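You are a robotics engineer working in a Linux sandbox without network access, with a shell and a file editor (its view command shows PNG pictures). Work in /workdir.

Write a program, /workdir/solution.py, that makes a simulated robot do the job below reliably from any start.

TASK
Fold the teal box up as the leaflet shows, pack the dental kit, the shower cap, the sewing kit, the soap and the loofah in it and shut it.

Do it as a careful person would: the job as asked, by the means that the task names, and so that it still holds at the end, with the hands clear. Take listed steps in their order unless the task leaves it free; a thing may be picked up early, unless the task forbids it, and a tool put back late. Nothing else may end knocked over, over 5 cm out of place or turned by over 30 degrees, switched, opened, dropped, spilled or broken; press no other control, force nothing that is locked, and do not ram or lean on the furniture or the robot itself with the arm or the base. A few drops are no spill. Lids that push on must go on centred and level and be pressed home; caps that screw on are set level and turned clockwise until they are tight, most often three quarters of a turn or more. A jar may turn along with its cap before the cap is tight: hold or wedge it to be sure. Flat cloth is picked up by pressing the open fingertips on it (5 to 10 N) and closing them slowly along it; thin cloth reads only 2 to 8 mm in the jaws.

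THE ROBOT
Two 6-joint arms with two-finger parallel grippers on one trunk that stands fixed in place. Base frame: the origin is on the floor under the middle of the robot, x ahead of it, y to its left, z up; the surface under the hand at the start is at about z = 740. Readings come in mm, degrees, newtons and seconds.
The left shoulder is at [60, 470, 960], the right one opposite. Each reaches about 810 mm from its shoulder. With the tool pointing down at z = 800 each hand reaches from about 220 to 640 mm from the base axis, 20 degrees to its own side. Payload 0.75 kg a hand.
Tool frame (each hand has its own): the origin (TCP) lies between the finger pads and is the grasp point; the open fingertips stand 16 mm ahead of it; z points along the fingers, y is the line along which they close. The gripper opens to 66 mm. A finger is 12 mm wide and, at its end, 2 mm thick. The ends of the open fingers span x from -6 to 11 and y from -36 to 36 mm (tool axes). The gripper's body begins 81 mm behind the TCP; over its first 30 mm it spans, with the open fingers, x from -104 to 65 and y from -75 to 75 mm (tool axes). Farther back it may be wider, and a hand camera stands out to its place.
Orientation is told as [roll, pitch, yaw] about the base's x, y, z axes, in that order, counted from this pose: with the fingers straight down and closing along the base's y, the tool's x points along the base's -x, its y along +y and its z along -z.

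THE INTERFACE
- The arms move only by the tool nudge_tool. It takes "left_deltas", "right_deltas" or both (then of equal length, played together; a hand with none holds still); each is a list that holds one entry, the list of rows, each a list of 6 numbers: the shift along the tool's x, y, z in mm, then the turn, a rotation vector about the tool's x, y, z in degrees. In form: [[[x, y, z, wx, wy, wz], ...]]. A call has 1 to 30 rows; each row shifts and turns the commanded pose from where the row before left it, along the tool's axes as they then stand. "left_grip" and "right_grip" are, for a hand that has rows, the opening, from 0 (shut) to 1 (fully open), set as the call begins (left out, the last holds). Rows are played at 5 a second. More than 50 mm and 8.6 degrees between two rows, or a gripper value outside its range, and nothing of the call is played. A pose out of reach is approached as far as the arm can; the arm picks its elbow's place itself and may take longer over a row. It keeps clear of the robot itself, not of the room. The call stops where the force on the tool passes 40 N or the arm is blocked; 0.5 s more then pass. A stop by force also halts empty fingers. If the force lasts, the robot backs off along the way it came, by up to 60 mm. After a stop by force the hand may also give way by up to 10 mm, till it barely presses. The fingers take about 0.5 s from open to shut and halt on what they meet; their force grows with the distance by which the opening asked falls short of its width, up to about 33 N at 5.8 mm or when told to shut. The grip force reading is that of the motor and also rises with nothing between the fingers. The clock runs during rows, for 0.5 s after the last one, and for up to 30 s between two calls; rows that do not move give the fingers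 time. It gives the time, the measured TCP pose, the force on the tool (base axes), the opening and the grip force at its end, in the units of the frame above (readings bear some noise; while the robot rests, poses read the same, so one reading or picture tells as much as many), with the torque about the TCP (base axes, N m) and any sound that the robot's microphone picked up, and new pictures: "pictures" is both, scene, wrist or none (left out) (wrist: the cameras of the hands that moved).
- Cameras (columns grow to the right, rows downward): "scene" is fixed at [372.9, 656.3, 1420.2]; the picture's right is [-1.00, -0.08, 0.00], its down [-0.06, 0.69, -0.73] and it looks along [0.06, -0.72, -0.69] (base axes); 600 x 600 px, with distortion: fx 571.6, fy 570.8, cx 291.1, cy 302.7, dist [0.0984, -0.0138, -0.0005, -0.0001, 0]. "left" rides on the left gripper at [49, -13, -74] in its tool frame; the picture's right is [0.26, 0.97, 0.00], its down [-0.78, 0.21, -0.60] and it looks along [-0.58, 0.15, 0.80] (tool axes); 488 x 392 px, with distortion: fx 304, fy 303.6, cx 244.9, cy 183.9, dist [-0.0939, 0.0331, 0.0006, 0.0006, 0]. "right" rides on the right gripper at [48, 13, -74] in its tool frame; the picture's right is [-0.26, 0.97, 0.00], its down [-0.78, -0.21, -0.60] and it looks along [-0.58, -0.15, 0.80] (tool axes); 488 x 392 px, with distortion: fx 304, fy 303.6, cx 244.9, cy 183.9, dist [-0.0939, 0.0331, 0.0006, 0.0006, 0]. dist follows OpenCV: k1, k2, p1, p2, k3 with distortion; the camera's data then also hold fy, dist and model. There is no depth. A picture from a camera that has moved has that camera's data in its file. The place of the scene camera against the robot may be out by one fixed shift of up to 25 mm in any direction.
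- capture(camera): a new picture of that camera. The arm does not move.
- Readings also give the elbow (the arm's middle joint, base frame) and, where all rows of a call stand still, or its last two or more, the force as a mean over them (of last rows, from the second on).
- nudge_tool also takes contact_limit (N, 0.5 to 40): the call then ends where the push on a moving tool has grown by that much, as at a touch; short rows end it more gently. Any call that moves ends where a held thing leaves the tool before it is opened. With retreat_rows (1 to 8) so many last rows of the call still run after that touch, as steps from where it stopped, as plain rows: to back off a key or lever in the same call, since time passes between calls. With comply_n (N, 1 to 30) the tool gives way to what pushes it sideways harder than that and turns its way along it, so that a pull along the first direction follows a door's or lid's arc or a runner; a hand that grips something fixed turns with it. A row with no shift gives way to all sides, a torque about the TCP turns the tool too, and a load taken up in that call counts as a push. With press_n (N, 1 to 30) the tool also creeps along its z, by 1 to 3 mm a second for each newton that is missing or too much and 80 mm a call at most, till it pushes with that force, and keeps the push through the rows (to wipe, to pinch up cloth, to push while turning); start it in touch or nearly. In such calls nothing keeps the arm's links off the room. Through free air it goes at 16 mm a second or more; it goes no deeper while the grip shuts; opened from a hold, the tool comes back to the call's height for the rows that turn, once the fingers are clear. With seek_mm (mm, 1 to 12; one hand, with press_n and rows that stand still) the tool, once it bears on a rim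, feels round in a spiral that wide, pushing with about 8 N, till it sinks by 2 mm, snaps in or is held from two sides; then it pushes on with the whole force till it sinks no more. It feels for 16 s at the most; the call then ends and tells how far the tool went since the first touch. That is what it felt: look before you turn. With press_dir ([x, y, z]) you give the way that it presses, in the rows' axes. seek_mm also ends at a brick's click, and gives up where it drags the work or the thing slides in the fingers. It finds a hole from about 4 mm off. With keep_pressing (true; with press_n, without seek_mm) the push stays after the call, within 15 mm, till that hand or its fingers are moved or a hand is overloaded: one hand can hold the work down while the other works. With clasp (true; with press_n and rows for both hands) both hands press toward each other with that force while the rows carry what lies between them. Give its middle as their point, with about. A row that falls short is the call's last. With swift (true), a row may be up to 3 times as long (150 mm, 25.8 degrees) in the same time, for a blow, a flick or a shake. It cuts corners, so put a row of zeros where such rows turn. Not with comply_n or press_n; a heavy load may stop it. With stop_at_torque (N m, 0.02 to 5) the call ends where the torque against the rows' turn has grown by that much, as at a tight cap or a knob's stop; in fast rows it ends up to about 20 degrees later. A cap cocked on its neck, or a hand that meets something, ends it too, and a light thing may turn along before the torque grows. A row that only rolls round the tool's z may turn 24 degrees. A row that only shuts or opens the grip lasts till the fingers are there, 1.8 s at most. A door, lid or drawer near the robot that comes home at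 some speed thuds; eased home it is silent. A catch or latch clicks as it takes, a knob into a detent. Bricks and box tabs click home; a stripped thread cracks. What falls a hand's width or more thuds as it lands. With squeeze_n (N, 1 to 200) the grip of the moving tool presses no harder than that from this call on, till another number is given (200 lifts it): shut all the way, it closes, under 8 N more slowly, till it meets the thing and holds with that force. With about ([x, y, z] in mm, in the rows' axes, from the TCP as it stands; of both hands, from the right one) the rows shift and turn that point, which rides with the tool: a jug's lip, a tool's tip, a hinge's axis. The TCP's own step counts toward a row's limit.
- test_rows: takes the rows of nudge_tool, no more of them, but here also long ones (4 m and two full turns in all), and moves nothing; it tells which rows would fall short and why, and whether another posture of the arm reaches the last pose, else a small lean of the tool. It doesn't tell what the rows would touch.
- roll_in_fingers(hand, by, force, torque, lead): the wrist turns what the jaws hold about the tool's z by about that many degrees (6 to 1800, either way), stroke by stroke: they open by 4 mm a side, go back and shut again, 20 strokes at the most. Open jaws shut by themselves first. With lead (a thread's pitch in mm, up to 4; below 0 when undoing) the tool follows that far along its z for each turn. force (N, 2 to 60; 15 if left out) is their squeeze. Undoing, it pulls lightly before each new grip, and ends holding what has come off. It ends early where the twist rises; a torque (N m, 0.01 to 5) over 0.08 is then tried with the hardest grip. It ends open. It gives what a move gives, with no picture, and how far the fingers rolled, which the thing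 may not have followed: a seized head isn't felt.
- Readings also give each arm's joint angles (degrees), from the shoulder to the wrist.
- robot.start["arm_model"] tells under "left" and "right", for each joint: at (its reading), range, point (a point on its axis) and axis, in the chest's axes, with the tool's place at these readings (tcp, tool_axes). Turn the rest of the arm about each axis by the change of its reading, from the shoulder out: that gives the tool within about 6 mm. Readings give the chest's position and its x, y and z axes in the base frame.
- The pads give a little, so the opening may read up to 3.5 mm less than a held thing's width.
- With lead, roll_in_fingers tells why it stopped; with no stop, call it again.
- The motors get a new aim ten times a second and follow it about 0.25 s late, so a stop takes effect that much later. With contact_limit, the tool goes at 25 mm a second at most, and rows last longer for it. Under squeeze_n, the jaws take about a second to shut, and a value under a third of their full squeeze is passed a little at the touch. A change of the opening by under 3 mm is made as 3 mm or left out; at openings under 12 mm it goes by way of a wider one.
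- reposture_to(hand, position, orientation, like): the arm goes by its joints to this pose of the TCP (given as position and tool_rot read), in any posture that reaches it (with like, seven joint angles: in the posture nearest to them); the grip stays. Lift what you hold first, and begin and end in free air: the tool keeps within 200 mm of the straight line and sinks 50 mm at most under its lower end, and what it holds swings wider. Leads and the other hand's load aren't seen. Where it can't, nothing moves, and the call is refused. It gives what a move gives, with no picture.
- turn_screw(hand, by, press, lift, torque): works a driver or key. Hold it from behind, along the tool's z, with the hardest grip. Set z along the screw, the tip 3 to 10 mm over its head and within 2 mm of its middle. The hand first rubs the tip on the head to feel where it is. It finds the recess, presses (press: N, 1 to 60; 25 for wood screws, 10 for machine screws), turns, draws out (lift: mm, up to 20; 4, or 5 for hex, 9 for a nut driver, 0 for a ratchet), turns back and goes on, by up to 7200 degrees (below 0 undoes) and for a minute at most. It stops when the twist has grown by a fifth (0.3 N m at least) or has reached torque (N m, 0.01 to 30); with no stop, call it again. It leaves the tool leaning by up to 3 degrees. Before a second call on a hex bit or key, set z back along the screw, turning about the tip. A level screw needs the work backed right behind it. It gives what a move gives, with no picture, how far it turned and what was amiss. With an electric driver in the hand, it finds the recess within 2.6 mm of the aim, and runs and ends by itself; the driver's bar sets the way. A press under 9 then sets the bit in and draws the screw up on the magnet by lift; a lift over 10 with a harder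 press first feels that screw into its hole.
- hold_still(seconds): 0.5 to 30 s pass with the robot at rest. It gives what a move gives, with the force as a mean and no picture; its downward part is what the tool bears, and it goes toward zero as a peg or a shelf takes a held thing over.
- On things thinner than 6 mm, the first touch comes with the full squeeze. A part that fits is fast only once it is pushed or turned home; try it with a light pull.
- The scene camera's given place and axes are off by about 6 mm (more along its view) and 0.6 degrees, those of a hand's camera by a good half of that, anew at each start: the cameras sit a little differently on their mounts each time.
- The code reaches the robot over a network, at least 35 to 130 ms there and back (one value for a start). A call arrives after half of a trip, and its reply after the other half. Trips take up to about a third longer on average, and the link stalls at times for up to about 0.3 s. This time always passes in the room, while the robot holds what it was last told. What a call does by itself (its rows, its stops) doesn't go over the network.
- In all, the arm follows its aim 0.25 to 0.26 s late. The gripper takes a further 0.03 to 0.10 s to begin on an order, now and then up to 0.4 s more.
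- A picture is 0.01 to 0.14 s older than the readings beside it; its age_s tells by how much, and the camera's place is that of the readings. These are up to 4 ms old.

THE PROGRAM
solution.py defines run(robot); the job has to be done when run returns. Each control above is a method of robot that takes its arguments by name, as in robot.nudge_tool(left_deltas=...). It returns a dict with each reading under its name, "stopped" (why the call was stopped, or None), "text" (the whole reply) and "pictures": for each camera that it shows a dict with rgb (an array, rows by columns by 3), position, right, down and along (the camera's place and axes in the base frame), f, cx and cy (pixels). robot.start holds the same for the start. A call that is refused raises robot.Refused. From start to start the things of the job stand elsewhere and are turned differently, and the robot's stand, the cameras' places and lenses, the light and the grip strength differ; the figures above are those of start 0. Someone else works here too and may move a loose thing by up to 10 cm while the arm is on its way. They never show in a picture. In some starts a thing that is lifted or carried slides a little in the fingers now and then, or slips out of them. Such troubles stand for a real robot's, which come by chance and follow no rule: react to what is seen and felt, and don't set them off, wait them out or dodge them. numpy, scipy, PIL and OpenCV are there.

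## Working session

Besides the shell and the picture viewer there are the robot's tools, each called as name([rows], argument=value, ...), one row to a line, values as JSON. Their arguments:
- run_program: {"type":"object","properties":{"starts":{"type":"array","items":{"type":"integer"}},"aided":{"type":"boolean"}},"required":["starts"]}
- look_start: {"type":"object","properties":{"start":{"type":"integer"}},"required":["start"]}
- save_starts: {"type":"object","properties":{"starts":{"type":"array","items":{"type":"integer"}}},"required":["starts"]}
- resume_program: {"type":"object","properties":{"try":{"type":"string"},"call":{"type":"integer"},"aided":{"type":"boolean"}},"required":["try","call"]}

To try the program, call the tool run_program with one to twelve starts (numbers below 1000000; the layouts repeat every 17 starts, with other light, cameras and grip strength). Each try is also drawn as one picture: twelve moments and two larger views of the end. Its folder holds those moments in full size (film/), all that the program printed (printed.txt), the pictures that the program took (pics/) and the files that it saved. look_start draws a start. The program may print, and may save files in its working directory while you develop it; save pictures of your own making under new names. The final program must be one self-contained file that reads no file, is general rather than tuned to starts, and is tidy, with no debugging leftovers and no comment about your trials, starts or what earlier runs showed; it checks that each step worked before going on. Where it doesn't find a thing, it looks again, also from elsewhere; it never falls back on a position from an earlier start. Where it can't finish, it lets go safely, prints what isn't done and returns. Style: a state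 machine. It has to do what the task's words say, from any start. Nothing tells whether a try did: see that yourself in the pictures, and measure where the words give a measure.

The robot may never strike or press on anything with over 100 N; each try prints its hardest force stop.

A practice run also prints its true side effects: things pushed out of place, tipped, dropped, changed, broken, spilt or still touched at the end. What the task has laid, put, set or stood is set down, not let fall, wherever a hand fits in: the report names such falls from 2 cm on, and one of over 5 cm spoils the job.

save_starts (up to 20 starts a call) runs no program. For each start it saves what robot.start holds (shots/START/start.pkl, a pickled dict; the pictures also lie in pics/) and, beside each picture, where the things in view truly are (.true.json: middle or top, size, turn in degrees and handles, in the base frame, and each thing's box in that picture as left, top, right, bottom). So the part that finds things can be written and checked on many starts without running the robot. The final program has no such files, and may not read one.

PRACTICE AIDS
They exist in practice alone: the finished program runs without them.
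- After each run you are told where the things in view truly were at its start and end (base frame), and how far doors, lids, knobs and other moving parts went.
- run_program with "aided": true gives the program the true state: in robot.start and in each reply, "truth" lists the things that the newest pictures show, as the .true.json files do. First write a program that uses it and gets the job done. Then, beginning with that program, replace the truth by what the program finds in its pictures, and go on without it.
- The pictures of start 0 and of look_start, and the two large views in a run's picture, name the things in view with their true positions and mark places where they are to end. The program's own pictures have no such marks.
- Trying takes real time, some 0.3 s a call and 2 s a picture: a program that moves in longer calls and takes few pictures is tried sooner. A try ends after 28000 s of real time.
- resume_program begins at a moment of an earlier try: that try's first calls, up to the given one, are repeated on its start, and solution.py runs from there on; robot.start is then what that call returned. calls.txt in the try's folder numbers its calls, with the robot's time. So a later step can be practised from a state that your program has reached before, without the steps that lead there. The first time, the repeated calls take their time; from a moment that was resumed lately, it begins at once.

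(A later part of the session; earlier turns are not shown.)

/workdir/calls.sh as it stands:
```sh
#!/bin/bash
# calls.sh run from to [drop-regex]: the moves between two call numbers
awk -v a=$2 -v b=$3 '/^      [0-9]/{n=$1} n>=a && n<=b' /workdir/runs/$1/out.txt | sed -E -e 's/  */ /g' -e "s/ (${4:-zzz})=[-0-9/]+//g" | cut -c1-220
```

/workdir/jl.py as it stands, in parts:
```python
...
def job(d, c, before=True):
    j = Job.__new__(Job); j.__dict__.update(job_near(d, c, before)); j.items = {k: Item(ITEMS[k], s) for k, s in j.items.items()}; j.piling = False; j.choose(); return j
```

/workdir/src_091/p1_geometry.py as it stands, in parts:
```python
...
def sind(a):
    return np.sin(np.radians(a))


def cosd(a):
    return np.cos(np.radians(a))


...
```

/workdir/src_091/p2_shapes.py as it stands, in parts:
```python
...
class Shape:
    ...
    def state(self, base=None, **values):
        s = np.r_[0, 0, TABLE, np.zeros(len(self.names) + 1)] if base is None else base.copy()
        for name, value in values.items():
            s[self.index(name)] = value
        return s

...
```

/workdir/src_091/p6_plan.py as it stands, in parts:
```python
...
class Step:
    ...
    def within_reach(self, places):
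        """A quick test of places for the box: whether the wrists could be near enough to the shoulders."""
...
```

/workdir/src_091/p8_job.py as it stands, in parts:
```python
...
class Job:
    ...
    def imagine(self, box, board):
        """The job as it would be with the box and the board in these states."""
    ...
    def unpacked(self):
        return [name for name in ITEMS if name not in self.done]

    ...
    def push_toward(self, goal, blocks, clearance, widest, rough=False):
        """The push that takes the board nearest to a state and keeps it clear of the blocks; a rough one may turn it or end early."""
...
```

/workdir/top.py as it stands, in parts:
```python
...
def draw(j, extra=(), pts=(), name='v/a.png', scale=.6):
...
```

```bash
cd /workdir && cat src/p4_motion.py; cat jl.py top.py ed.py flow.sh bg.sh; cat devjob.py
```

```text
# ------------------------------------------------------------------ moving

MID = (0, 0, TIP)
NO_LOAD = (0, 0, 0, *MID)
LEEWAYS = (22, 13, 6)


class Arm:
    """Turns wanted true tool poses and pushes into commands for soft joints with friction."""
    FRICTION = np.array([.17, .71, .48, .2, .23, .19])
    SAG = np.array([0, -.16, -.07, -.3, -.5, 0])
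    STIFFNESS = np.radians([90, 255, 250, 45, 70, 20]) * 1000

    def __init__(self, name, reading):
        self.name = name
        self.offsets = np.zeros(6)
        self.opening = OPEN
        self.read(reading)
        self.restart()
        self.command = self.setpoint(self.aim, self.load)

    def read(self, reading):
        turn = Rotation.from_euler('xyz', reading[self.name + '_tool_rot'], degrees=True).as_matrix()
        self.reported = rigid(reading[self.name + '_position'], turn) @ DOWN
        self.q = ik(self.name, self.reported)
        self.width = reading[self.name + '_gripper_width']
        self.force = np.linalg.norm(reading[self.name + '_wrist_force'])

    def restart(self):
        """After a stop the robot goes on from where it is, and makes up for most of its sag."""
        self.command, self.sure = fk(self.name, self.q + .62 * self.give(self.q, np.array(NO_LOAD))), False
        self.aim = self.pose()
        self.bias = np.zeros(3)
        self.way = np.zeros(6)
        self.load = np.array(NO_LOAD, float)
        self.last = self.q.copy()

    def fall_short(self, before, asked, mm):
        """A call ends with the first row that a hand cannot reach, so many mm short of it."""
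        back = untwist(inv(asked) @ before)
        self.command, self.sure = asked @ twist(back * mm / max(norm(back[:3]), mm, 1)), False
        self.aim = self.pose()

    def pose(self):
        return fk(self.name, self.q + self.offsets)

    def error(self):
        return self.pose()[:3, 3] - self.aim[:3, 3]

    def trim(self):
        """Makes up for the error that the tool has in free air."""
        self.bias = self.bias - np.clip(self.error(), -6, 6)

    def give(self, q, load):
        """How far the joints yield to the arm's weight and to a load (force, point in the tool frame) that it pushes with."""
        waist, elbow, fore, wrist, tool = links(self.name, q)
        points = np.array([F[:3, 3] for F in (waist, waist, elbow, fore, fore, fore)])
        axes = np.array([F[:3, k] for F, k in ((waist, 2), (waist, 1), (waist, 1), (fore, 2), (fore, 1), (tool, 2))])
        masses = ((points[0] + points[2]) / 2, .8, 2), ((points[2] + points[3]) / 2, .7, 3), (points[3] + tool[:3, :3] @ [-6, 0, 80], .8, 6)
        weight = sum(kg * np.cross(at - points, [0, 0, -9.81e-3]) * (np.arange(6) < n)[:, None] for at, kg, n in masses)
        return np.cross(axes, apply(tool, load[3:]) - points) @ load[:3] / self.STIFFNESS + self.SAG * (weight * axes).sum(1)

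    def setpoint(self, M, load):
        """The command that brings the tool to M while it pushes with a load."""
        q = ik(self.name, shift(*self.bias) @ M)
        give = self.give(q, load)
        q -= self.offsets
        moved = abs(q - self.last) > .06
        self.way = np.where(moved, np.sign(q - self.last), self.way)
        self.last = np.where(moved, q, self.last)
        return fk(self.name, q + give + self.FRICTION * self.way)

    def commands(self, path, load):
        """Commands along a path, over which the load changes evenly to the given one."""
        begin = self.load
        self.load = begin if load is None else np.array(load, float)
        out = [self.command]
        for i, M in enumerate(path):
            out += line(out[-1], self.setpoint(M, begin + (self.load - begin) * (i + 1) / len(path)), 49, 8.5)
        self.aim = path[-1]
        return out[1:]


def route(hand, A, B, room, wanted):
    """Rows from A to B that keep room(poses) at the wanted mm, or at what the ends have; None if there are none."""
    rng, n = np.random.default_rng(0), np.arange(600)[:, None]
    wild, inclined = rng.uniform(.3, 1.3, n.shape) * (n >= 5), n >= 200
    lifts = rng.normal(size=(2, len(n), 3)) * [70, 70, 0] * inclined + np.resize([0, 40, 90, 150, 220], n.shape) * [0, 0, 1]
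    up, down = (ik(hand, shift(*lift.T[..., None] * np.linspace(0, 1, 7)) @ M) for lift, M in zip(lifts, (A, B)))
    t = np.linspace(0, 1, 25)[:, None]
    swerves = rng.normal(size=(len(n), 1, 6)) * [16, 12, 12, 20, 15, 30] * wild[:, None] * np.sin(np.pi * t)
    tries = np.concatenate([up[:, :-1], (1 - t) * up[:, -1:] + t * down[:, -1:] + swerves, down[:, -2::-1]], 1)
    poses = fk(hand, tries)
    turn = np.degrees(np.arccos(np.clip((np.einsum('...ij,...ij', poses[:, 1:, :3, :3], poses[:, :-1, :3, :3]) - 1) / 2, -1, 1)))
    rows = np.cumsum(np.c_[np.zeros(len(tries)), np.maximum(norm(np.diff(poses[..., :3, 3], axis=1)) / 42, turn / 7.6) + 1e-6], 1)
    first, last = room(np.array([A, B]))
    need = np.minimum(wanted, np.minimum(first + 3 * rows, last + 3 * (rows[:, -1:] - rows)) - 2)
    for batch in np.split(np.lexsort([rows[:, -1], inclined[:, 0]]), [2, 12, 50, 200, 300, 450]):
        for k in batch[(room(poses[batch]) >= need[batch]).all(1)][:1]:
            at = np.linspace(0, rows[k, -1], int(rows[k, -1]) + 2)[1:]
            return list(fk(hand, np.column_stack([np.interp(at, rows[k], q) for q in tries[k].T])))


class Hands:
    """Both arms, with the cameras."""

    def __init__(self, robot):
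        self.robot = robot
        self.arm = {h: Arm(h, robot.start) for h in HANDS}
        self.cargo = {h: np.zeros((0, 4)) for h in HANDS}
        self.clicks = 0
        self.take(robot.start)
        self.mount = {v.camera: v.mount for v in self.views if v.camera in HANDS}

    def take(self, reply):
        self.clicks += reply['text'].count('click')
        if 'left_position' in reply:
            self.readings = reply
            for arm in self.arm.values():
                arm.read(reply)
        self.views = [View(c, p, self.arm.get(c)) for c, p in (reply.get('pictures') or {}).items()]
        return reply

    def capture(self, *cameras):
        views = []
        for camera in cameras:
            self.take(self.robot.capture(camera=camera))
            views += self.views
        return views

    def laden(self, hand):
        return len(self.cargo[hand]) > 0 and self.arm[hand].width > 10

    def settle(self, hand):
        """Rows are relative, and stops change the robot's command; in free air a move by the joints sets it anew."""
        arm = self.arm[hand]
        if arm.sure and norm(arm.error()) < 5:
            return
        turn = Rotation.from_matrix((arm.command @ DOWN)[:3, :3]).as_euler('xyz', degrees=True)
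        with contextlib.suppress(self.robot.Refused):
            self.take(self.robot.reposture_to(hand=hand, position=arm.command[:3, 3].tolist(), orientation=turn.tolist(),
                                              like=self.readings[hand + '_joint angles']))
            arm.sure = True

    def move(self, paths, loads={}, grips={}, **options):
        """Plays a path for each given hand; raises Blocked where the robot stops."""
        commands = {h: self.arm[h].commands(path, loads.get(h)) for h, path in paths.items()}
        n = max(map(len, commands.values()))
        for i in range(0, n, 30):
            args = {k: v for k, v in options.items() if v is not None}
            played = {h: [self.arm[h].command] + (c + c[-1:] * (n - len(c)))[i:i + 30] for h, c in commands.items()}
            for h, c in played.items():
                arm = self.arm[h]
                args[h + '_deltas'] = [[untwist(inv(A) @ B).tolist() for A, B in zip(c, c[1:])]]
                arm.command = c[-1]
                if grips.get(h) is not None:
                    args[h + '_grip'] = grips[h] / OPEN
                    arm.opening = grips[h]
            reply = self.take(self.robot.nudge_tool(**args))
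            if reply['stopped']:
                for arm in self.arm.values():
                    arm.restart()
                raise Blocked(reply['stopped'])
            short = re.search(r'(\w+) hand out of reach.*?row (\d+)(?:.*?short by ([\d.]+))?', reply['text'])
            if short:
                for h, c in played.items():
                    self.arm[h].fall_short(*c[:int(short[2]) + 1][-2:], float(short[3] or 0) * (h == short[1]))
                raise Blocked('out of reach')
        return reply

    def go(self, hand, *goals, mm=25., deg=6., least=1, load=None, grip=None, **options):
        """Takes one hand through some poses in straight lines."""
        path = [self.arm[hand].aim]
        for goal in goals:
            path += line(path[-1], goal, mm, deg, least)
        return self.move({hand: path[1:]}, {hand: load}, {hand: grip}, **options)

    def lead(self, goals, loads, mm=10., least=1):
        """Takes hands in step through as many poses each."""
        poses = {h: np.array([self.arm[h].aim, *goals[h]]) for h in goals}
        counts = np.maximum(np.max([norm(np.diff(P[:, :3, 3], axis=0)) for P in poses.values()], 0) // mm + 1, least).astype(int)
        self.move({h: [M for A, B, n in zip(P, P[1:], counts) for M in line(A, B, mm, 90, n)] for h, P in poses.items()}, loads)

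    def stay(self, hand, rows, **options):
        return self.go(hand, self.arm[hand].aim, least=rows, **options)

    def room(self, hand, poses, blocks, other=None, opening=OPEN):
        """How far (mm) a hand at these poses keeps from its limits, the blocks and the other arm."""
        balls = arm_balls(hand, poses, np.r_[hand_balls(opening), self.cargo[hand]])
        room = np.minimum(reach(hand, poses, self.arm[hand].offsets) + 8, gap(balls, blocks + [TABLE_TOP]))
        if other is not None:
            room = np.minimum(room, apart(arm_balls(hand, poses), arm_balls(OTHER[hand], other)) - 6)
        return room

    def rest(self, hand, blocks):
        """A pose on the hand's own side, out of the other's way."""
        x, y, z, spin = grid((270, 330, 400), (260, 340, 420, 500), (930, 1000), range(0, 360, 30)).T
        poses = shift(x, y * np.sign(SHOULDER[hand][1]), z) @ rot('z', spin) @ DOWN
        return poses[np.argmax(np.minimum(self.room(hand, poses, blocks), 40) + y / 30 - self.effort(hand, poses) / 4)]

    def travel(self, goals, blocks, grips={}):
        """Takes one hand or both through free air to their goals, by way of their rests if need be."""
        if self.cross(goals, blocks, grips):
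            return
        for h in goals:
            self.cross({h: self.rest(h, blocks)}, blocks, {})
        if not any(self.cross(goals, blocks, grips, wanted) for wanted in LEEWAYS):
            raise Failed('no free way for the ' + ' and '.join(goals) + ' hand')

    def cross(self, goals, blocks, grips, wanted=LEEWAYS[0]):
        """Moves the hands together if they can, else in turn; tells whether there was a way."""
        now = {h: self.arm[h].aim for h in HANDS}
        opening = {h: max(self.arm[h].opening, grips.get(h, 0)) for h in HANDS}

        def way(h, other):
            if other is None or apart(arm_balls(h, goals[h]), arm_balls(OTHER[h], other)) > 8:
                return route(h, now[h], goals[h], lambda poses: self.room(h, poses, blocks, other, opening[h]), wanted)

        def plans():
            if len(goals) == 2:
                paths = {h: way(h, None) for h in HANDS}
                if all(paths.values()):
                    n = max(map(len, paths.values()))
                    balls = [arm_balls(h, np.array(p + p[-1:] * (n - len(p)))) for h, p in paths.items()]
                    room = apart(*balls)
                    if room.min() >= min(35, room[0] - 1, room[-1] - 1):
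                        yield [paths]
                for h, g in OTHER.items():
                    yield [{h: way(h, now[g])}, {g: way(g, goals[h])}]
            else:
                yield [{h: way(h, now[OTHER[h]]) for h in goals}]

        for plan in plans():
            if all(all(paths.values()) for paths in plan):
                for h in goals:
                    self.arm[h].bias = np.zeros(3)
                for paths in plan:
                    self.move({h: p + p[-1:] for h, p in paths.items()}, dict.fromkeys(paths, NO_LOAD), grips)
                    for h in paths:
                        self.settle(h)
                return True
        return False

    def outlooks(self, hand, target, distances):
        """Tool poses from which the hand's camera looks down at a point."""
        heading, lean, spin, distance = grid(range(0, 360, 45), (8, 25, 42), range(0, 360, 30), distances).T
        M = rot('z', heading) @ rot('y', lean) @ rot('z', spin) @ DOWN
        camera = M @ self.mount[hand]
        M[:, :3, 3] = target - camera[:, :3, 3] - distance[:, None] * camera[:, :3, 2]
        return M[camera[:, 2, 2] < -.55]

    def effort(self, hand, poses):
        """About how many rows it takes to get to these poses."""
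        arm = self.arm[hand]
        return (abs(ik(hand, poses) - ik(hand, arm.aim)) / [5, 5, 6, 9, 8, 8]).max(-1)
"""load a saved job for offline planning"""
from ov import *
import top
def job(d, c, before=True):
    j = Job.__new__(Job); j.__dict__.update(job_near(d, c, before)); j.items = {k: Item(ITEMS[k], s) for k, s in j.items.items()}; j.piling = False; j.choose(); return j
"""Top view of a job's state."""
from prog import *
def draw(j, extra=(), pts=(), name='v/a.png', scale=.6):
    W=int(1500*scale); H=int(1000*scale); im=np.full((H,W,3),255,np.uint8)
    def px(p): p=np.asarray(p); return np.int32(np.c_[(750-p[...,1])*scale,(950-p[...,0])*scale])
    def poly(p,c,fill=False):
        h=cv2.convexHull(px(p)); cv2.fillConvexPoly(im,h,c) if fill else cv2.polylines(im,[h],True,c,1)
    def blocks(B,c,fill=False):
        for M,h in B: poly(apply(M,grid((-1,1),(-1,1),(-1,1))*h),c,fill)
    blocks([DECK],(220,220,220),True); blocks([(j.room.desk,np.r_[DESK,0])],(0,0,0)); blocks(j.room.fixtures,(90,90,90)); blocks(BOARD.blocks(j.board),(30,60,110))
    blocks(BOX.blocks(j.box),(140,140,0)); blocks(j.item_blocks(),(200,0,200),True); blocks(extra,(0,0,255))
    for at in SHOULDER.values():
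        for r in (594,730): cv2.circle(im,tuple(map(int,px(at[None])[0])),int(r*scale),(0,180,0),1)
    for p,c in pts:
        for q in px(p): cv2.circle(im,tuple(map(int,q)),2,c,-1)
    return im
import glob
def path(f): return glob.glob('/workdir/src/%s_*.py' % f)[0] if len(f) == 2 else '/workdir/' + f
def sub(f, *pairs):
    f = path(f); s = open(f).read()
    for a, b in zip(pairs[::2], pairs[1::2]):
        assert s.count(a) == 1, (f, s.count(a), a[:70])
        s = s.replace(a, b)
    open(f, 'w').write(s)
def block(f, start, end, new):
    f = path(f); s = open(f).read(); assert s.count(start) == 1, (f, s.count(start), start)
    i = s.index(start); j = s.index(end, i + 1) if end else len(s)
    open(f, 'w').write(s[:i] + new + s[j:])
#!/bin/bash
# flow.sh NNN : one paragraph for each start of a run
for d in /workdir/runs/$1*; do echo "## $(basename $d)"; grep -v -E '^      [0-9]|^   see|^      STOP' $d/out.txt | sed -E 's/^== ([0-9]+) t[0-9]+ real[0-9]+ (fold )?/\1:/; s/ (left|right) margin /(\1 /; s/\((l|r)[a-z]+ ([0-9]+)/(\1\2)/; s/ \(the readings are.*//; s/; the commanded pose.*//; s/the force on the tool passed its limit at/F/; s/right_/r/g; s/left_/l/g; s/front_ear/fe/g; s/back_ear/be/g; s/move_box/mv/; s/^Not done.*/GAVE UP/' | sed -E 's/^(== end [^[]*).*/\1/' | cut -c1-160 | tr '\n' ' '; echo; done
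#!/bin/bash
# bg.sh layouts... : dream in the background (2 at a time) from a frozen copy; results in /workdir/dream.txt
mkdir -p /tmp/dr && cp /workdir/{prog,dream,fake,world}.py /workdir/layouts.pkl /tmp/dr/ && cd /tmp/dr || exit 1
export OMP_NUM_THREADS=1 OPENBLAS_NUM_THREADS=1
echo "$@" | tr ' ' '\n' | nohup nice -n 19 xargs -P ${P:-2} -n 1 python3 dream.py > /workdir/dream.txt 2>&1 &
[ -n "$WAIT" ] && wait && cat /workdir/dream.txt
"""Development wrapper round the job: logs truth against estimates, saves and resumes."""
import sys, time, pickle, json, os, traceback
import prog, rec
from prog import *
CFG = json.load(open('/workdir/cfg.json'))
NAMES = {'front': 'front wall', 'top': 'wall top', 'inner': 'inner wall', 'back': 'back wall', 'right': 'right side', 'left': 'left side'}
def short(n): return ''.join(w[0] for w in n.split('_')) if '_' in n else n[:2] if n != 'left' and n != 'right' else n[0].upper()
def tname(n, truth):
    k = NAMES.get(n, n.replace('_', ' '))
    return k if k in truth else next((t for t in truth if t.endswith(k.split()[-1]) and t.startswith(k.split()[0]) or t == 'lid ' + k), k)
class Stop(Exception): pass
class Dev(Job):
    def __init__(s, r):
        s.r = r; s.troubles = 0
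        if r.start.get('time', 1) > 0:
            d = min((pickle.load(open('/workdir/runs/%s.pkl' % f, 'rb')) for f in CFG['resume']), key=lambda d: sum(norm(np.subtract(t['centre'], d['truth'].get(n, t)['centre'])) for n, t in r.now.items() if 'centre' in t)); r.calls = d.pop('calls'); r.truth = d.pop('truth'); s.__dict__.update(d)
            s.hands.robot = r; s.state = getattr(s, CFG.get('state', 'choose')); s.tries = Counter()
            s.items = {n: Item(ITEMS[n], st) for n, st in s.items.items()}
            exec(CFG.get('patch', ''))
        else: super().__init__(r)
        move = s.hands.move
        def logged(paths, loads={}, grips={}, **o):
            try: return move(paths, loads, grips, **o)
            except Blocked as b: print('      STOP', b); raise
            finally: s.show(paths)
        s.hands.move = logged
    def angles(s, now=True):
        T = s.r.now if now else s.r.truth
        return ' '.join('%s=%.0f' % (short(n), T[tname(n, T)]['now']) for n in BOX.names[1:] if abs(T.get(tname(n, T), {}).get('now', 0)) > 1.5)
    def show(s, paths):
        F = stand(s.box) if s.box is not None else np.eye(4); out = []
        if getattr(s, 'frame', None) is not None: F = F @ s.frame
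        for h in paths:
            a = s.hands.arm[h]; R = s.hands.readings
            out.append('%s%s e%s F%s g%.0f' % (h[0].upper(), np.round(apply(inv(F) @ a.pose(), MID)).astype(int), np.round(a.error() @ F[:3, :3]).astype(int), np.round(np.array(R[h + '_wrist_force']) @ F[:3, :3]).astype(int), a.width))
        b = s.r.now.get('teal box'); heard = [l for l in s.hands.readings['text'].split('\n') if 'heard' in l]
        print('     ', s.r.calls, ' '.join(' '.join(out).split()).replace('[ ', '['), b and '%d,%d,%d/%d/%d' % (*b['centre'], b['yaw'], b['tilt']), s.angles(), *heard)
    def watch_box(s, views, rivals=()):
        s.r.seen.append((s.r.calls, len(views), s.box.copy(), list(rivals), 'look')); old = s.box; ok = super().watch_box(views, rivals); d = norm((s.box - old)[[0, 1, 3]] * [1, 1, 3]); b = s.r.truth.get('teal box'); T = s.r.truth
        if b: print('   see', s.r.calls, 'box', s.box[[0, 1, 3, 4]], 'err', s.box[:2] - b['centre'][:2], '%.1f' % wrap(s.box[3] - b['yaw']), 'tilt', b['tilt'], 'moved %.0f' % d,
                    ' '.join('%s=%.0f/%.0f' % (short(n), s.box[BOX.index(n)], t) for n in BOX.names[1:] for t in [T.get(tname(n, T), {}).get('now', 0)] if max(abs(t), abs(s.box[BOX.index(n)])) > 2.5))
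        if not ok: print('BOX NOT SEEN')
        return ok
    def check_box(s, views):
        s.r.seen.append((s.r.calls, len(views), s.box.copy(), [], 'check')); ok = super().check_box(views)
        if not ok: print('the box seems moved')
        return ok
    def watch_item(s, name, views, radius):
        ok = super().watch_item(name, views, radius); t = s.r.truth.get(name); st = s.items[name].state
        print('   see', s.r.calls, name, ok, st[:4], t and ('err', st[:2] - t['centre'][:2], round((st[3] - t['yaw'] + 90) % 180 - 90, 1), t['centre'][2], t['tilt']))
        return ok
    def look_at_board(s, expected):
        super().look_at_board(expected); t = s.r.truth.get('sundries board')
        print('   see', s.r.calls, 'board', s.board[:4], t and ('err', s.board[:2] - t['centre'][:2], round((s.board[3] - t['yaw'] + 90) % 180 - 90, 1)))
    def perform(s, hand, stroke, place, press):
        s.frame = stroke.frame
        try: return super().perform(hand, stroke, place, press)
        finally: s.frame = None
    def save(s):
        d = {k: v for k, v in s.__dict__.items() if k not in ('r', 'state', 'step', 'plan', 'troubles')}
        h = s.hands; keep = h.robot, h.__dict__.pop('move'), h.views, h.readings; h.robot, h.views, h.readings = None, [], dict(h.readings, pictures={})
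        d.update(calls=s.r.calls, truth=s.r.truth, items={n: i.state for n, i in s.items.items()})
        pickle.dump(d, open('job%d.pkl' % s.r.calls, 'wb')); h.robot, h.move, h.views, h.readings = keep
    def run(s):
        t0 = time.time()
        while s.state:
            n = s.state.__name__
            if n in ('choose', 'pack'): s.save()
            if n not in ('choose', 'prepare'):
                p = s.plan if n == 'fold' else None
                print('==', s.r.calls, 't%.0f' % s.hands.readings['time'], 'real%.0f' % (time.time() - t0), n, *((s.step.name, p.hand, 'margin %.0f' % p.margin) if p else ()))
            if set(CFG.get('until', ['never'])) <= s.done or time.time() - t0 > CFG.get('real', 1e9): break
            try: s.state = s.state()
            except Failed as trouble:
                s.troubles += 1; s.state = s.recover(trouble)
            if s.troubles > CFG.get('troubles', 99) or max(v for k, v in [*s.tries.items(), ('fold', 0)] if 'fold' in k) > CFG.get('folds', 99): break
        print('== end', s.r.calls, 't%.0f' % s.hands.readings['time'], 'real%.0f' % (time.time() - t0), sorted(s.done))
def run(robot):
    r = rec.Rec(robot); out = sys.stdout; sys.stdout = open('out.txt', 'w', buffering=1)
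    try: Dev(r).run()
    except Exception: traceback.print_exc(file=sys.stdout)
    finally: r.dump(); sys.stdout = out
```

```bash
cd /workdir && ./flow.sh 091 | grep -A1 -E 'start(93|94|97)'; cat > t1.py <<'E'
from jl import *
ims=[]
for d,c in (('091_start93',596),('091_start97',666),('091_start94',742)):
    j=job(d,c); print(d, j.box, j.board, j.board_home, j.board_waits, j.unpacked(), {k:v.state[:4].round() for k,v in j.items.items()})
    ims.append(top.draw(j,scale=.5))
cv2.imwrite('v/a.png',np.vstack(ims))
E
python3 t1.py
```

```text
## 091_start93
0:survey 26:right(l28) 62:mv 74:left(r25) 106:rfe(l15) 131:mv 131:make_room 151:mv 163:lfe(r28) 188:rbe(l28) 213:lbe(l28) 238:mv 250:front(r28) 283:inner(r28) 321:tabs(l28) 336:back(r28) 364:mv 377:rwing(l28) 408:lwing(r26) 439:flap(l28) 470:set_out 483:put_board_back 505:pack 528:pack 550:pack 573:pack 596:pack 596:dislodge 596:fetch_board Trouble: the dental kit is out of reach GAVE UP == end 604 t1079 real1626  
## 091_start94
0:survey 26:right(l13) 61:right(l15) 91:mv 91:make_room 112:mv 125:left(r25) 156:rfe(l28) 181:lfe(l19) 209:mv 222:rbe(l28) 247:lbe(l28) 275:mv 287:front(l28) 323:inner(l28) 357:tabs(l28) 373:mv 386:back(r28) 414:mv 426:rwing(l28) 458:lwing(r19) 491:flap(l17) 521:set_out 533:put_board_back 575:pack 597:pack 617:pack 638:pack 662:pack 683:pack 703:pack 724:mv 738:inspect 742:mv 754:mv 754:make_room Trouble: the fingers stand on something 767:review 776:mv 776:make_room Trouble: the fingers stand on something 789:review 798:mv 798:make_room Trouble: the fingers stand on something 811:review 821:mv 821:make_room Trouble: the fingers stand on something 834:review 843:mv 843:make_room Trouble: the fingers stand on something 856:review 865:mv Trouble: moving the box for shut keeps failing GAVE UP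 == end 869 t1518 real2065  
## 091_start97
0:survey 25:mv 39:right(l13) Trouble: out of reach 51:review 56:right(l19) 91:mv 91:make_room 116:mv 128:left(r19) 162:rfe(l27) 189:lfe(l28) 215:rbe(l28) 240:mv 253:lbe(r28) 277:front(l28) 311:inner(l28) 349:tabs(l28) 364:mv 376:back(l28) 404:mv 416:rwing(r26) 448:lwing(l28) 480:flap(r28) 509:set_out 521:pack 543:pack 549:pack 570:pack 570:set_out 582:pack 605:pack 626:pack 647:put_board_back 666:pack 666:dislodge 666:fetch_board Trouble: the soap is out of reach GAVE UP == end 675 t1209 real1851  
091_start93 [320.   55.4 740.  -52.3   0.   90.   90.   90.   31.6   1.2  58.4  90.   90.   90.   97.8  90.   90.   90.   97.7] [572.2 -55.2 740.  -82.5   0. ] [530.6 -67.1 740.  -54.8   0. ] {'shut'} ['dental kit'] {'dental kit': array([665., -45., 748., -84.]), 'shower cap': array([301.,  92., 743.,  38.]), 'sewing kit': array([318.,   6., 743., -52.]), 'soap': array([360.,  33., 743., -52.]), 'loofah': array([268.,  55., 743., 128.])}
091_start97 [307.6 157.5 740.  255.3   0.   90.   90.   90.   29.7   2.4  54.7  90.   90.   90.   97.4  90.   90.   90.   99.7] [586.3  70.4 740.  -53.4   0. ] [578.9  59.4 740.  -46.6   0. ] None ['soap'] {'dental kit': array([376., 144., 743.,  74.]), 'shower cap': array([ 260.,  124.,  743., -104.]), 'sewing kit': array([329., 195., 743.,  75.]), 'soap': array([678.,  78., 748., -53.]), 'loofah': array([ 310.,  116.,  743., -106.])}
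091_start94 [339.1 165.8 740.   11.8   0.   90.   90.   90.   36.5   3.3  77.   90.   90.   90.  103.6  90.   90.   90.   97.2] [546.3   1.2 740.  -63.1   0. ] [545.1   5.8 740.  -67.7   0. ] None [] {'dental kit': array([323., 226., 743.,  12.]), 'shower cap': array([295., 170., 743., 103.]), 'sewing kit': array([381., 185., 743.,  14.]), 'soap': array([387., 139., 743.,  13.]), 'loofah': array([319., 120., 743.,  14.])}
```

View /workdir/v/a.png

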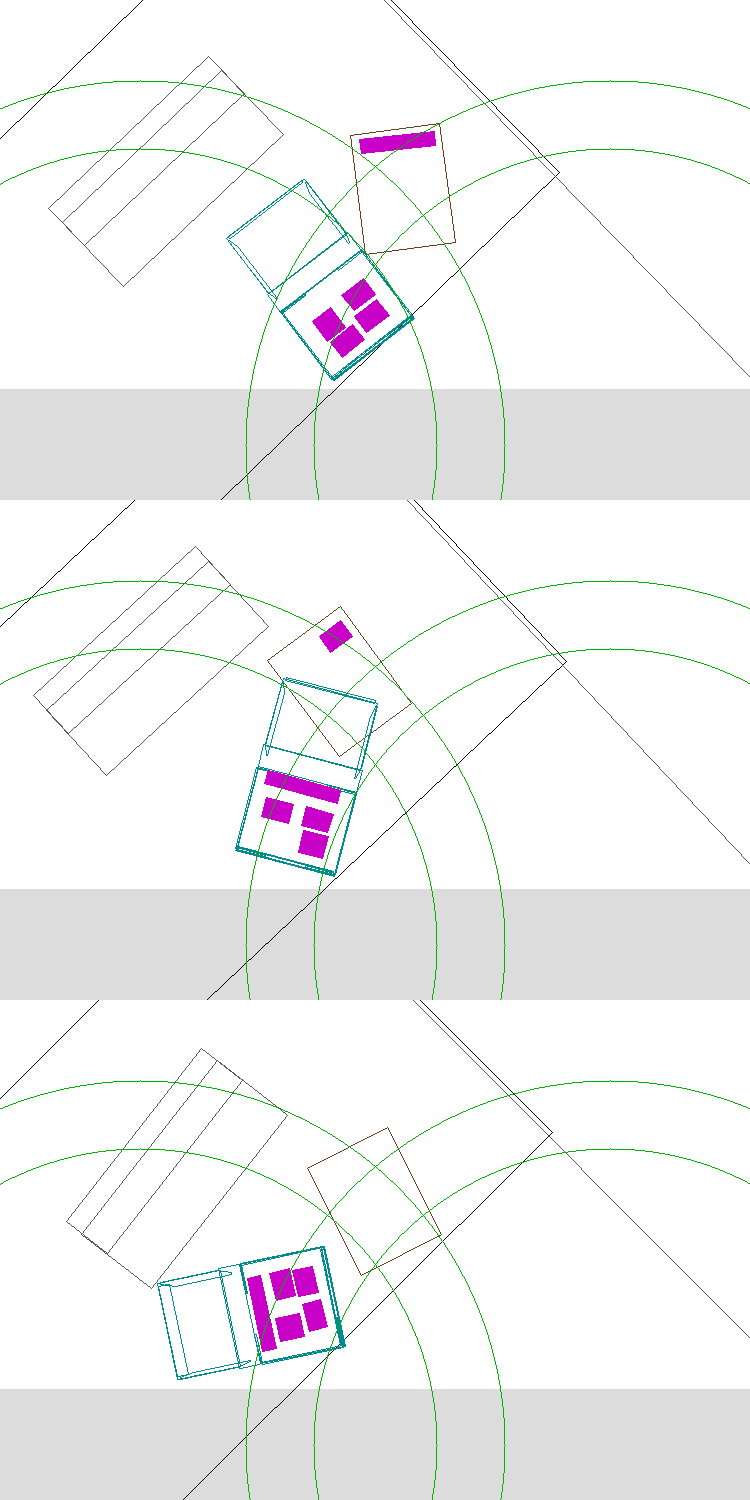

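```bash
cd /workdir && ./calls.sh 091_start93 131 151 '[a-zA-Z]+' | cut -c1-170; echo; ./calls.sh 091_start93 483 505 '[a-zA-Z]+' | cut -c1-170
```

```text
 132 L[-74 -68 239] e[-1 2 1] F[6 7 -3] g66 R[-235 4 148] e[-2 -1 -5] F[12 -6 -1] g66 377,206,742/88/0
 see 136 dental kit True [606.1 -14.2 748. -54.7] ('err', array([ 2.1, -5.2]), np.float64(-0.7), 758.0, 0)
 see 136 shower cap True [510.9 -22.5 748. -55. ] ('err', array([ 0.9, -4.5]), np.float64(-1.0), 758.0, 0)
 see 136 sewing kit True [ 566.6 -101. 748. -55. ] ('err', array([ 0.6, -5. ]), np.float64(-1.0), 756.0, 0)
 see 136 soap True [438.6 -73.2 748. -54.7] ('err', array([ 0.6, -3.2]), np.float64(-0.7), 757.0, 0)
 see 136 loofah True [ 494.5 -152.1 748. -54.2] ('err', array([-0.5, -4.1]), np.float64(-0.2), 759.0, 0)
 see 136 dental kit True [606.1 -14.2 748. -54.7] ('err', array([ 2.1, -5.2]), np.float64(-0.7), 758.0, 0)
 see 136 shower cap True [510.9 -22.5 748. -55. ] ('err', array([ 0.9, -4.5]), np.float64(-1.0), 758.0, 0)
 see 136 sewing kit True [ 566.6 -101. 748. -55. ] ('err', array([ 0.6, -5. ]), np.float64(-1.0), 756.0, 0)
 see 136 soap True [438.6 -73.2 748. -54.7] ('err', array([ 0.6, -3.2]), np.float64(-0.7), 757.0, 0)
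 see 136 loofah True [ 494.5 -152.1 748. -54.2] ('err', array([-0.5, -4.1]), np.float64(-0.2), 759.0, 0)
 see 136 board [530.3 -67.2 740. -54.7] ('err', array([ 0.3, -4.2]), np.float64(-0.7))
 137 L[297 -1 242] e[-1 3 -2] F[1 -7 2] g66 R[-172 -107 58] e[-1 0 1] F[-10 7 2] g0 377,206,742/88/0
 138 R[-174 -106 31] e[-2 0 -1] F[-1 0 2] g0 377,206,742/88/0
 139 R[-169 -107 6] e[3 0 3] F[-6 4 2] g0 377,206,742/88/0
 140 R[-169 -107 2] e[3 0 -1] F[-5 3 3] g0 377,206,742/88/0
 141 R[-180 -108 0] e[6 7 -2] F[13 -4 -1] g0 377,206,742/88/0
 142 R[-280 -172 0] e[3 4 -2] F[9 -7 -2] g0 377,206,742/88/0
 143 R[-281 -172 1] e[2 4 -2] F[11 -6 -1] g0 377,206,742/88/0
 144 R[-282 -171 0] e[-1 1 0] F[4 -5 8] g0 377,206,742/88/0
 145 R[-282 -171 0] e[-1 1 0] F[-2 1 5] g0 377,206,742/88/0
 146 R[-280 -168 62] e[1 4 -3] F[1 -1 -4] g0 377,206,742/88/0
 147 L[-107 -144 166] e[-4 6 1] F[4 7 1] g66 R[-299 -92 171] e[-1 2 -3] F[5 -5 -3] g66 377,206,742/88/0
 see 151 dental kit True [ 667.1 -119.4 740. -54.1] ('err', array([ 3.1, -8.4]), np.float64(-0.1), 758.0, 0)
 see 151 shower cap True [ 569. -126.3 748. -54.7] ('err', array([ 0. , -5.3]), np.float64(-0.7), 758.0, 0)
 see 151 sewing kit True [ 631.4 -208.5 740. -55.4] ('err', array([ 5.4, -9.5]), np.float64(-1.4), 756.0, 0)
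 see 151 soap True [ 496.8 -177. 748. -55.3] ('err', array([-1.2, -4. ]), np.float64(-1.3), 757.0, 0)
 see 151 loofah True [ 557. -261.9 740. -54.3] ('err', array([ 3. , -11.9]), np.float64(-0.3), 759.0, 0)
 see 151 dental kit True [ 664.5 -117.2 748. -54.5] ('err', array([ 0.5, -6.2]), np.float64(-0.5), 758.0, 0)
 see 151 shower cap True [ 569. -126.3 748. -54.8] ('err', array([ 0. , -5.3]), np.float64(-0.8), 758.0, 0)
 see 151 sewing kit True [ 625.2 -204.3 748. -55.1] ('err', array([-0.8, -5.3]), np.float64(-1.1), 756.0, 0)
 see 151 soap True [ 496.8 -177. 748. -55.1] ('err', array([-1.2, -4. ]), np.float64(-1.1), 757.0, 0)
 see 151 loofah True [ 552.5 -256.2 748. -54.5] ('err', array([-1.5, -6.2]), np.float64(-0.5), 759.0, 0)
 see 151 board [ 590.1 -169.9 740. -54.5] ('err', array([ 1.1, -3.9]), np.float64(-0.5))
== 151 t293 real504 move_box

 484 L[95 188 165] e[1 1 1] F[-8 -3 -1] g66 R[344 -107 142] e[2 -2 0] F[-2 -5 0] g66 321,58,741/-52/0
 see 487 dental kit True [ 664.1 -117.1 748. -54.6] ('err', array([ 0.1, -6.1]), np.float64(-0.6), 758.0, 0)
 see 487 shower cap True [ 569.4 -125.4 748. -54.9] ('err', array([ 0.4, -4.4]), np.float64(-0.9), 758.0, 0)
 see 487 sewing kit True [ 625.2 -203.2 748. -54. ] ('err', array([-0.8, -4.2]), np.float64(-0.0), 756.0, 0)
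 see 487 soap True [ 496.9 -176.4 748. -54.9] ('err', array([-1.1, -3.4]), np.float64(-0.9), 757.0, 0)
 see 487 loofah True [ 552.6 -254.7 748. -54.5] ('err', array([-1.4, -4.7]), np.float64(-0.5), 759.0, 0)
 see 487 dental kit True [ 664.1 -117.1 748. -54.6] ('err', array([ 0.1, -6.1]), np.float64(-0.6), 758.0, 0)
 see 487 shower cap True [ 569.4 -125.4 748. -54.9] ('err', array([ 0.4, -4.4]), np.float64(-0.9), 758.0, 0)
 see 487 sewing kit True [ 625.2 -203.2 748. -54. ] ('err', array([-0.8, -4.2]), np.float64(0.0), 756.0, 0)
 see 487 soap True [ 496.9 -176.4 748. -54.9] ('err', array([-1.1, -3.4]), np.float64(-0.9), 757.0, 0)
 see 487 loofah True [ 552.6 -254.7 748. -54.5] ('err', array([-1.4, -4.7]), np.float64(-0.5), 759.0, 0)
 see 487 board [ 589.5 -170. 740. -54.4] ('err', array([ 0.5, -4. ]), np.float64(-0.4))
 488 R[450 58 59] e[2 -1 1] F[-1 -7 4] g0 321,58,741/-52/0
 489 R[449 59 35] e[2 -1 1] F[-1 -6 3] g0 321,58,741/-52/0
 490 R[444 60 4] e[-3 0 1] F[-1 -6 3] g0 321,58,741/-52/0
 491 R[445 61 3] e[-3 2 -1] F[-1 -5 8] g0 321,58,741/-52/0
 492 R[435 60 3] e[3 -2 0] F[5 6 -3] g0 321,58,741/-52/0
 493 R[321 78 4] e[2 1 0] F[4 -9 8] g0 320,59,741/-52/0
 494 R[321 78 4] e[2 1 0] F[5 -9 9] g0 320,59,741/-52/0
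 495 R[322 76 2] e[1 -2 -1] F[0 -2 3] g0 320,59,741/-52/0
 496 R[322 76 2] e[1 -2 -1] F[1 -7 1] g0 320,59,741/-52/0
 497 R[321 75 66] e[0 -2 -3] F[0 8 -4] g0 320,59,741/-52/0
 498 L[37 162 244] e[0 -2 -2] F[10 2 0] g66 R[245 58 225] e[-2 -1 -1] F[0 0 -4] g66 320,59,741/-52/0
 see 501 dental kit True [669.3 -44.6 740. -83.7] ('err', array([ 5.3, -4.6]), np.float64(-0.7), 758.0, 0)
 see 501 shower cap True [579.8 -5.8 740. -83.5] ('err', array([ 4.8, -3.8]), np.float64(-0.5), 758.0, 0)
 see 501 sewing kit True [ 588.1 -103.1 748. -82.8] ('err', array([ 0.1, -6.1]), np.float64(-0.8), 756.0, 0)
 see 501 soap True [489.3 -18.5 740. -82.8] ('err', array([ 2.3, -4.5]), np.float64(-0.8), 757.0, 0)
 see 501 loofah True [ 500.7 -114.5 740. -82.6] ('err', array([-0.3, -5.5]), np.float64(-0.6), 759.0, 0)
 see 501 dental kit True [665.2 -45.4 748. -83.6] ('err', array([ 1.2, -5.4]), np.float64(-0.6), 758.0, 0)
 see 501 shower cap True [577. -7.1 748. -83.2] ('err', array([ 2. , -5.1]), np.float64(-0.2), 758.0, 0)
 see 501 sewing kit True [ 588. -103.1 748. -83.1] ('err', array([-0. , -6.1]), np.float64(-1.1), 756.0, 0)
 see 501 soap True [488.3 -17.9 748. -82.6] ('err', array([ 1.3, -3.9]), np.float64(-0.6), 757.0, 0)
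 see 501 loofah True [ 500.3 -113.7 748. -82.7] ('err', array([-0.7, -4.7]), np.float64(-0.7), 759.0, 0)
 see 501 board [572.2 -55.4 740. -82.5] ('err', array([ 1.2, -4.4]), np.float64(-0.5))
 502 L[53 206 245] e[-1 1 -1] F[-11 -2 -3] g66 R[266 98 226] e[2 -1 0] F[2 -12 -2] g66 320,59,741/-52/0
 see 505 dental kit True [664.7 -45.2 748. -83.7] ('err', array([ 0.7, -5.2]), np.float64(-0.7), 758.0, 0)
 see 505 shower cap True [576.3 -7.1 748. -83.3] ('err', array([ 1.3, -5.1]), np.float64(-0.3), 758.0, 0)
 see 505 sewing kit True [ 587.7 -103.1 748. -83.1] ('err', array([-0.3, -6.1]), np.float64(-1.1), 756.0, 0)
 see 505 soap True [488.1 -18. 748. -82.4] ('err', array([ 1.1, -4. ]), np.float64(-0.4), 757.0, 0)
 see 505 loofah True [ 500. -113.8 748. -83. ] ('err', array([-1. , -4.8]), np.float64(-1.0), 759.0, 0)
 see 505 dental kit True [664.7 -45.2 748. -83.7] ('err', array([ 0.7, -5.2]), np.float64(-0.7), 758.0, 0)
 see 505 shower cap True [576.3 -7.1 748. -83.3] ('err', array([ 1.3, -5.1]), np.float64(-0.3), 758.0, 0)
 see 505 sewing kit True [ 587.7 -103.1 748. -83.1] ('err', array([-0.3, -6.1]), np.float64(-1.1), 756.0, 0)
 see 505 soap True [488.1 -18. 748. -82.4] ('err', array([ 1.1, -4. ]), np.float64(-0.4), 757.0, 0)
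 see 505 loofah True [ 500. -113.8 748. -83. ] ('err', array([-1. , -4.8]), np.float64(-1.0), 759.0, 0)
 see 505 board [572.2 -55.2 740. -82.5] ('err', array([ 1.2, -4.2]), np.float64(-0.5))
== 505 t896 real1409 pack
```

```bash
cd /workdir && cat > t1.py <<'E'
from jl import *
import time
for d,c in (('091_start93',596),('091_start97',666)):
    j=job(d,c); name=j.unpacked()[0]
    print(d, name, j.within_reach(name), 'at home', j.imagine(j.box,j.board_home).within_reach(name))
    for blocks,l in ((BOX.blocks(j.box),'box'),([],'nobox')):
        t=time.time(); p=j.push_toward(j.board_home, blocks,-1,25); q=j.push_toward(j.board_home, blocks,-1,45,True); print(l,'home', p and list(p), q and list(q), time.time()-t)
    out=[]
    t=time.time()
    for dist in (0,25,45,70,95,120):
        for h in range(0,360,30) if dist else [0]:
          for turn in (0,-25,25):
            then=j.imagine(j.box, j.board+[dist*cosd(h),dist*sind(h),0,turn,0])
            r=then.within_reach(name)
            if r>12:
                p=j.push_toward(then.board,[],20,0); out.append((dist,h,turn,round(r),p and ''.join(k[0] for k in p)))
    print(out, time.time()-t)
E
python3 t1.py; ./calls.sh 091_start97 647 666 '[a-zA-Z]+' | grep -v -E 'see [0-9]+ (dental|shower|sewing|loofah)' | cut -c1-170
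```

```text
091_start93 dental kit -inf at home 11.0
box home None None 0.5469174385070801
nobox home None None 0.4460270404815674
[(45, 180, -25, 17, 'lr'), (45, 210, -25, 17, 'lr'), (45, 240, -25, 16, 'lr'), (70, 120, 25, 17, 'lr'), (70, 150, -25, 17, 'lr'), (70, 150, 25, 17, 'lr'), (70, 180, -25, 18, 'lr'), (70, 180, 25, 17, 'lr'), (70, 210, -25, 18, 'lr'), (70, 240, -25, 18, 'lr'), (95, 120, 25, 18, 'lr'), (95, 150, -25, 18, 'lr'), (95, 150, 25, 18, 'lr'), (95, 180, -25, 18, 'lr'), (95, 180, 25, 18, 'lr'), (95, 210, -25, 18, 'lr'), (95, 240, -25, 18, 'lr'), (120, 90, 25, 17, 'r'), (120, 120, 25, 18, 'lr'), (120, 150, -25, 18, 'lr'), (120, 150, 25, 18, 'lr'), (120, 180, -25, 19, 'lr'), (120, 180, 25, 18, 'lr'), (120, 210, 0, 18, 'lr'), (120, 210, -25, 19, 'lr'), (120, 240, -25, 19, 'lr')] 54.00494360923767
091_start97 soap -inf at home 9.5
box home ['left'] ['left'] 0.282440185546875
nobox home ['left', 'right'] ['left', 'right'] 0.06300878524780273
[(0, 0, 25, 14, None), (25, 0, 25, 12, None), (25, 60, 25, 14, 'l'), (25, 90, 25, 18, None), (25, 120, 0, 12, 'lr'), (25, 120, 25, 18, None), (25, 150, 0, 16, 'lr'), (25, 150, 25, 18, 'lr'), (25, 180, 0, 13, 'lr'), (25, 180, 25, 18, 'lr'), (25, 210, 25, 18, 'lr'), (25, 240, 25, 14, 'lr'), (25, 300, 25, 12, 'lr'), (45, 60, 25, 13, None), (45, 90, 25, 18, None), (45, 120, 0, 17, 'lr'), (45, 120, 25, 18, None), (45, 150, 0, 18, 'lr'), (45, 150, 25, 18, 'lr'), (45, 180, 0, 17, 'lr'), (45, 180, 25, 18, 'lr'), (45, 210, 0, 14, 'lr'), (45, 210, 25, 18, 'lr'), (45, 240, 25, 12, 'lr'), (70, 90, 0, 17, None), (70, 90, 25, 18, None), (70, 120, 0, 18, 'lr'), (70, 120, 25, 18, None), (70, 150, 0, 18, 'lr'), (70, 150, 25, 18, 'lr'), (70, 180, 0, 18, 'lr'), (70, 180, 25, 18, 'lr'), (70, 210, 0, 17, 'lr'), (70, 210, 25, 18, 'lr'), (95, 90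, 0, 14, None), (95, 120, 0, 18, 'lr'), (95, 120, -25, 16, None), (95, 120, 25, 19, None), (95, 150, 0, 18, 'lr'), (95, 150, -25, 18, 'lr'), (95, 150, 25, 19, 'lr'), (95, 180, 0, 18, 'lr'), (95, 180, -25, 17, 'lr'), (95, 180, 25, 19, 'lr'), (95, 210, 0, 18, 'lr'), (95, 210, 25, 18, 'lr'), (95, 240, 25, 16, 'lr'), (120, 120, 0, 18, 'lr'), (120, 120, -25, 18, None), (120, 120, 25, 19, None), (120, 150, 0, 19, 'lr'), (120, 150, -25, 18, 'lr'), (120, 150, 25, 20, 'lr'), (120, 180, 0, 18, 'lr'), (120, 180, -25, 18, 'lr'), (120, 180, 25, 19, 'lr'), (120, 210, 0, 18, 'lr'), (120, 210, -25, 17, 'lr'), (120, 210, 25, 18, 'lr'), (120, 240, -25, 16, 'lr'), (120, 240, 25, 17, 'lr')] 37.084749937057495
 648 L[58 135 214] e[0 1 -3] F[-7 -10 -3] g66 R[235 184 243] e[2 3 -3] F[-7 5 0] g66 312,153,741/-105/0
 see 651 soap True [709.1 -39.5 748. -47.6] ('err', array([-1.9, 3.5]), np.float64(0.4), 757.0, 0)
 see 651 soap True [709.1 -39.5 748. -47.6] ('err', array([-1.9, 3.5]), np.float64(0.4), 757.0, 0)
 see 651 board [618.6 -56.5 740. -47.4] ('err', array([-2.4, 3.5]), np.float64(0.6))
 652 R[222 421 60] e[-1 1 2] F[5 -7 3] g0 312,153,741/-105/0
 653 R[222 421 36] e[-1 1 3] F[4 -4 4] g0 312,153,741/-105/0
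 654 R[223 420 3] e[0 0 0] F[6 -7 6] g0 312,153,741/-105/0
 655 R[223 421 3] e[0 0 0] F[6 -8 8] g0 312,153,741/-105/0
 656 R[220 420 3] e[11 9 0] F[8 -1 10] g0 312,153,741/-105/0
 657 R[122 357 3] e[11 12 0] F[11 -5 9] g0 312,153,741/-105/0
 658 R[103 344 3] e[-8 -2 0] F[11 -5 7] g0 312,153,741/-105/0
 659 R[104 342 3] e[1 -1 0] F[13 -10 8] g0 312,153,741/-105/0
 660 R[103 343 4] e[0 0 1] F[3 -1 2] g0 312,153,741/-105/0
 661 R[104 342 61] e[1 -1 -7] F[-11 10 -5] g0 312,153,741/-105/0
 662 L[-77 283 202] e[2 2 0] F[-5 -13 -2] g66 R[195 360 138] e[3 3 -4] F[-2 2 -5] g66 312,153,741/-105/0
 see 666 soap True [680.4 75.3 740. -53.2] ('err', array([-0.6, 1.3]), np.float64(0.8), 757.0, 0)
 see 666 soap True [677.7 78.4 748. -53.2] ('err', array([-3.3, 4.4]), np.float64(0.8), 757.0, 0)
 see 666 board [586.3 70.4 740. -53.4] ('err', array([-3.7, 3.4]), np.float64(0.6))
== 666 t1192 real1830 pack
== 666 t1192 real1831 dislodge
== 666 t1192 real1831 fetch_board
```

```bash
cd /workdir && grep -E '^   see [0-9]+ box|^==' runs/091_start94/out.txt | sed -n '/== 386/,$p' | sed -E 's/ (R|L|fr|to|in|rfe|lfe|rbe|lbe)=[-0-9]+\/[-0-9]+//g' | cut -c1-190 | head -50
```

```text
== 386 t726 real1078 fold back right margin 28
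   see 414 box [383.3  60.3  19.9  34.5] err [  9.3 -15.7] 0.9 tilt 36 moved 3 ba=34/36
== 414 t766 real1150 move_box
   see 426 box [510.6  -3.8  32.1  34.5] err [ 10.6 -12.8] 0.1 tilt 35 moved 1 ba=34/35
== 426 t812 real1245 fold right_wing left margin 28
   see 458 box [512.3  -3.9  32.6  34.5] err [ 11.3 -12.9] -0.4 tilt 34 moved 2 ba=34/34 rw=99/98
== 458 t865 real1317 fold left_wing right margin 19
   see 491 box [506.6  -2.1  31.2  34.5] err [  9.6 -11.1] 0.2 tilt 34 moved 7 ba=34/34 rw=98/98 lw=97/98
== 491 t921 real1388 fold flap left margin 17
   see 521 box [506.2  -5.6  30.5  34.5] err [  9.2 -12.6] -0.5 tilt 33 moved 4 ba=34/34 fl=57/58 rw=99/98 lw=97/98
== 521 t967 real1442 set_out
   see 533 box [362.9 153.7  18.5   0. ] err [ 2.9 -2.3] 0.5 tilt 0 moved 1 ba=35/14 li=1/-3 fl=64/58 rw=101/98 lw=97/98
== 533 t1000 real1493 put_board_back
== 575 t1064 real1561 pack
   see 597 box [356.4 155.   16.7   0. ] err [ 2.4 -2. ] 0.7 tilt 0 moved 9 ba=35/15 li=1/-3 fl=62/58 rw=101/98 lw=97/98
== 597 t1106 real1608 pack
== 617 t1146 real1653 pack
   see 638 box [356.6 154.9  16.5   0. ] err [ 2.6 -2.1] 0.5 tilt 0 moved 1 ba=34/15 li=2/-3 fl=70/58 rw=105/98 lw=97/98
== 638 t1176 real1689 pack
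   see 662 box [356.4 153.1  16.2   0. ] err [ 3.4 -1.9] 0.2 tilt 0 moved 2 ba=33/16 li=2/-3 fl=71/58 rw=104/98 lw=97/98
== 662 t1215 real1735 pack
   see 683 box [356.1 153.3  16.3   0. ] err [ 3.1 -1.7] 0.3 tilt 0 moved 0 ba=33/16 li=2/-3 fl=72/58 rw=104/98 lw=97/98
== 683 t1252 real1776 pack
== 703 t1282 real1806 pack
   see 724 box [355.1 153.7  16.1   0. ] err [ 2.1 -1.3] 0.1 tilt 0 moved 1 ba=33/16 li=2/-3 fl=71/58 rw=104/98 lw=97/98
== 724 t1312 real1841 move_box
   see 738 box [340.2 165.2  10.6   0. ] err [ 2.2 -1.8] -1.4 tilt 0 moved 5 ba=36/16 li=3/-3 fl=76/58 rw=104/98 lw=97/98
== 738 t1343 real1877 inspect
   see 742 box [339.1 165.8  11.8   0. ] err [ 1.1 -1.2] -0.2 tilt 0 moved 4 ba=37/16 li=3/-3 fl=77/58 rw=104/98 lw=97/98
== 742 t1347 real1883 move_box
   see 754 box [403.9 197.8  29.3   0. ] err [ 2.9 -0.2] 0.3 tilt 0 moved 2 ba=15/16 li=1/-3 fl=67/58 rw=98/98 lw=100/98
== 754 t1375 real1920 move_box
== 754 t1375 real1924 make_room
== 767 t1399 real1942 review
   see 772 box [404.1 196.7  28.9   0. ] err [ 3.1 -1.3] -0.1 tilt 0 moved 2 ba=14/16 li=-1/-3 fl=67/58 rw=97/98 lw=102/98
== 776 t1405 real1951 move_box
== 776 t1405 real1955 make_room
== 789 t1426 real1971 review
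   see 794 box [404.4 196.4  29.    0. ] err [ 3.4 -1.6] 0.0 tilt 0 moved 0 ba=15/16 li=-2/-3 fl=66/58 rw=96/98 lw=104/98
== 798 t1432 real1979 move_box
== 798 t1432 real1983 make_room
== 811 t1452 real1998 review
   see 816 box [404.3 196.5  29.    0. ] err [ 3.3 -1.5] 0.0 tilt 0 moved 0 ba=15/16 li=-3/-3 fl=66/58 rw=98/98 lw=106/98
== 821 t1459 real2006 move_box
== 821 t1459 real2010 make_room
== 834 t1480 real2026 review
   see 839 box [404.4 196.5  29.1   0. ] err [ 3.4 -1.5] 0.1 tilt 0 moved 0 ba=15/16 li=-3/-3 fl=66/58 rw=96/98 lw=107/98
== 843 t1486 real2034 move_box
== 843 t1486 real2038 make_room
== 856 t1506 real2054 review
```

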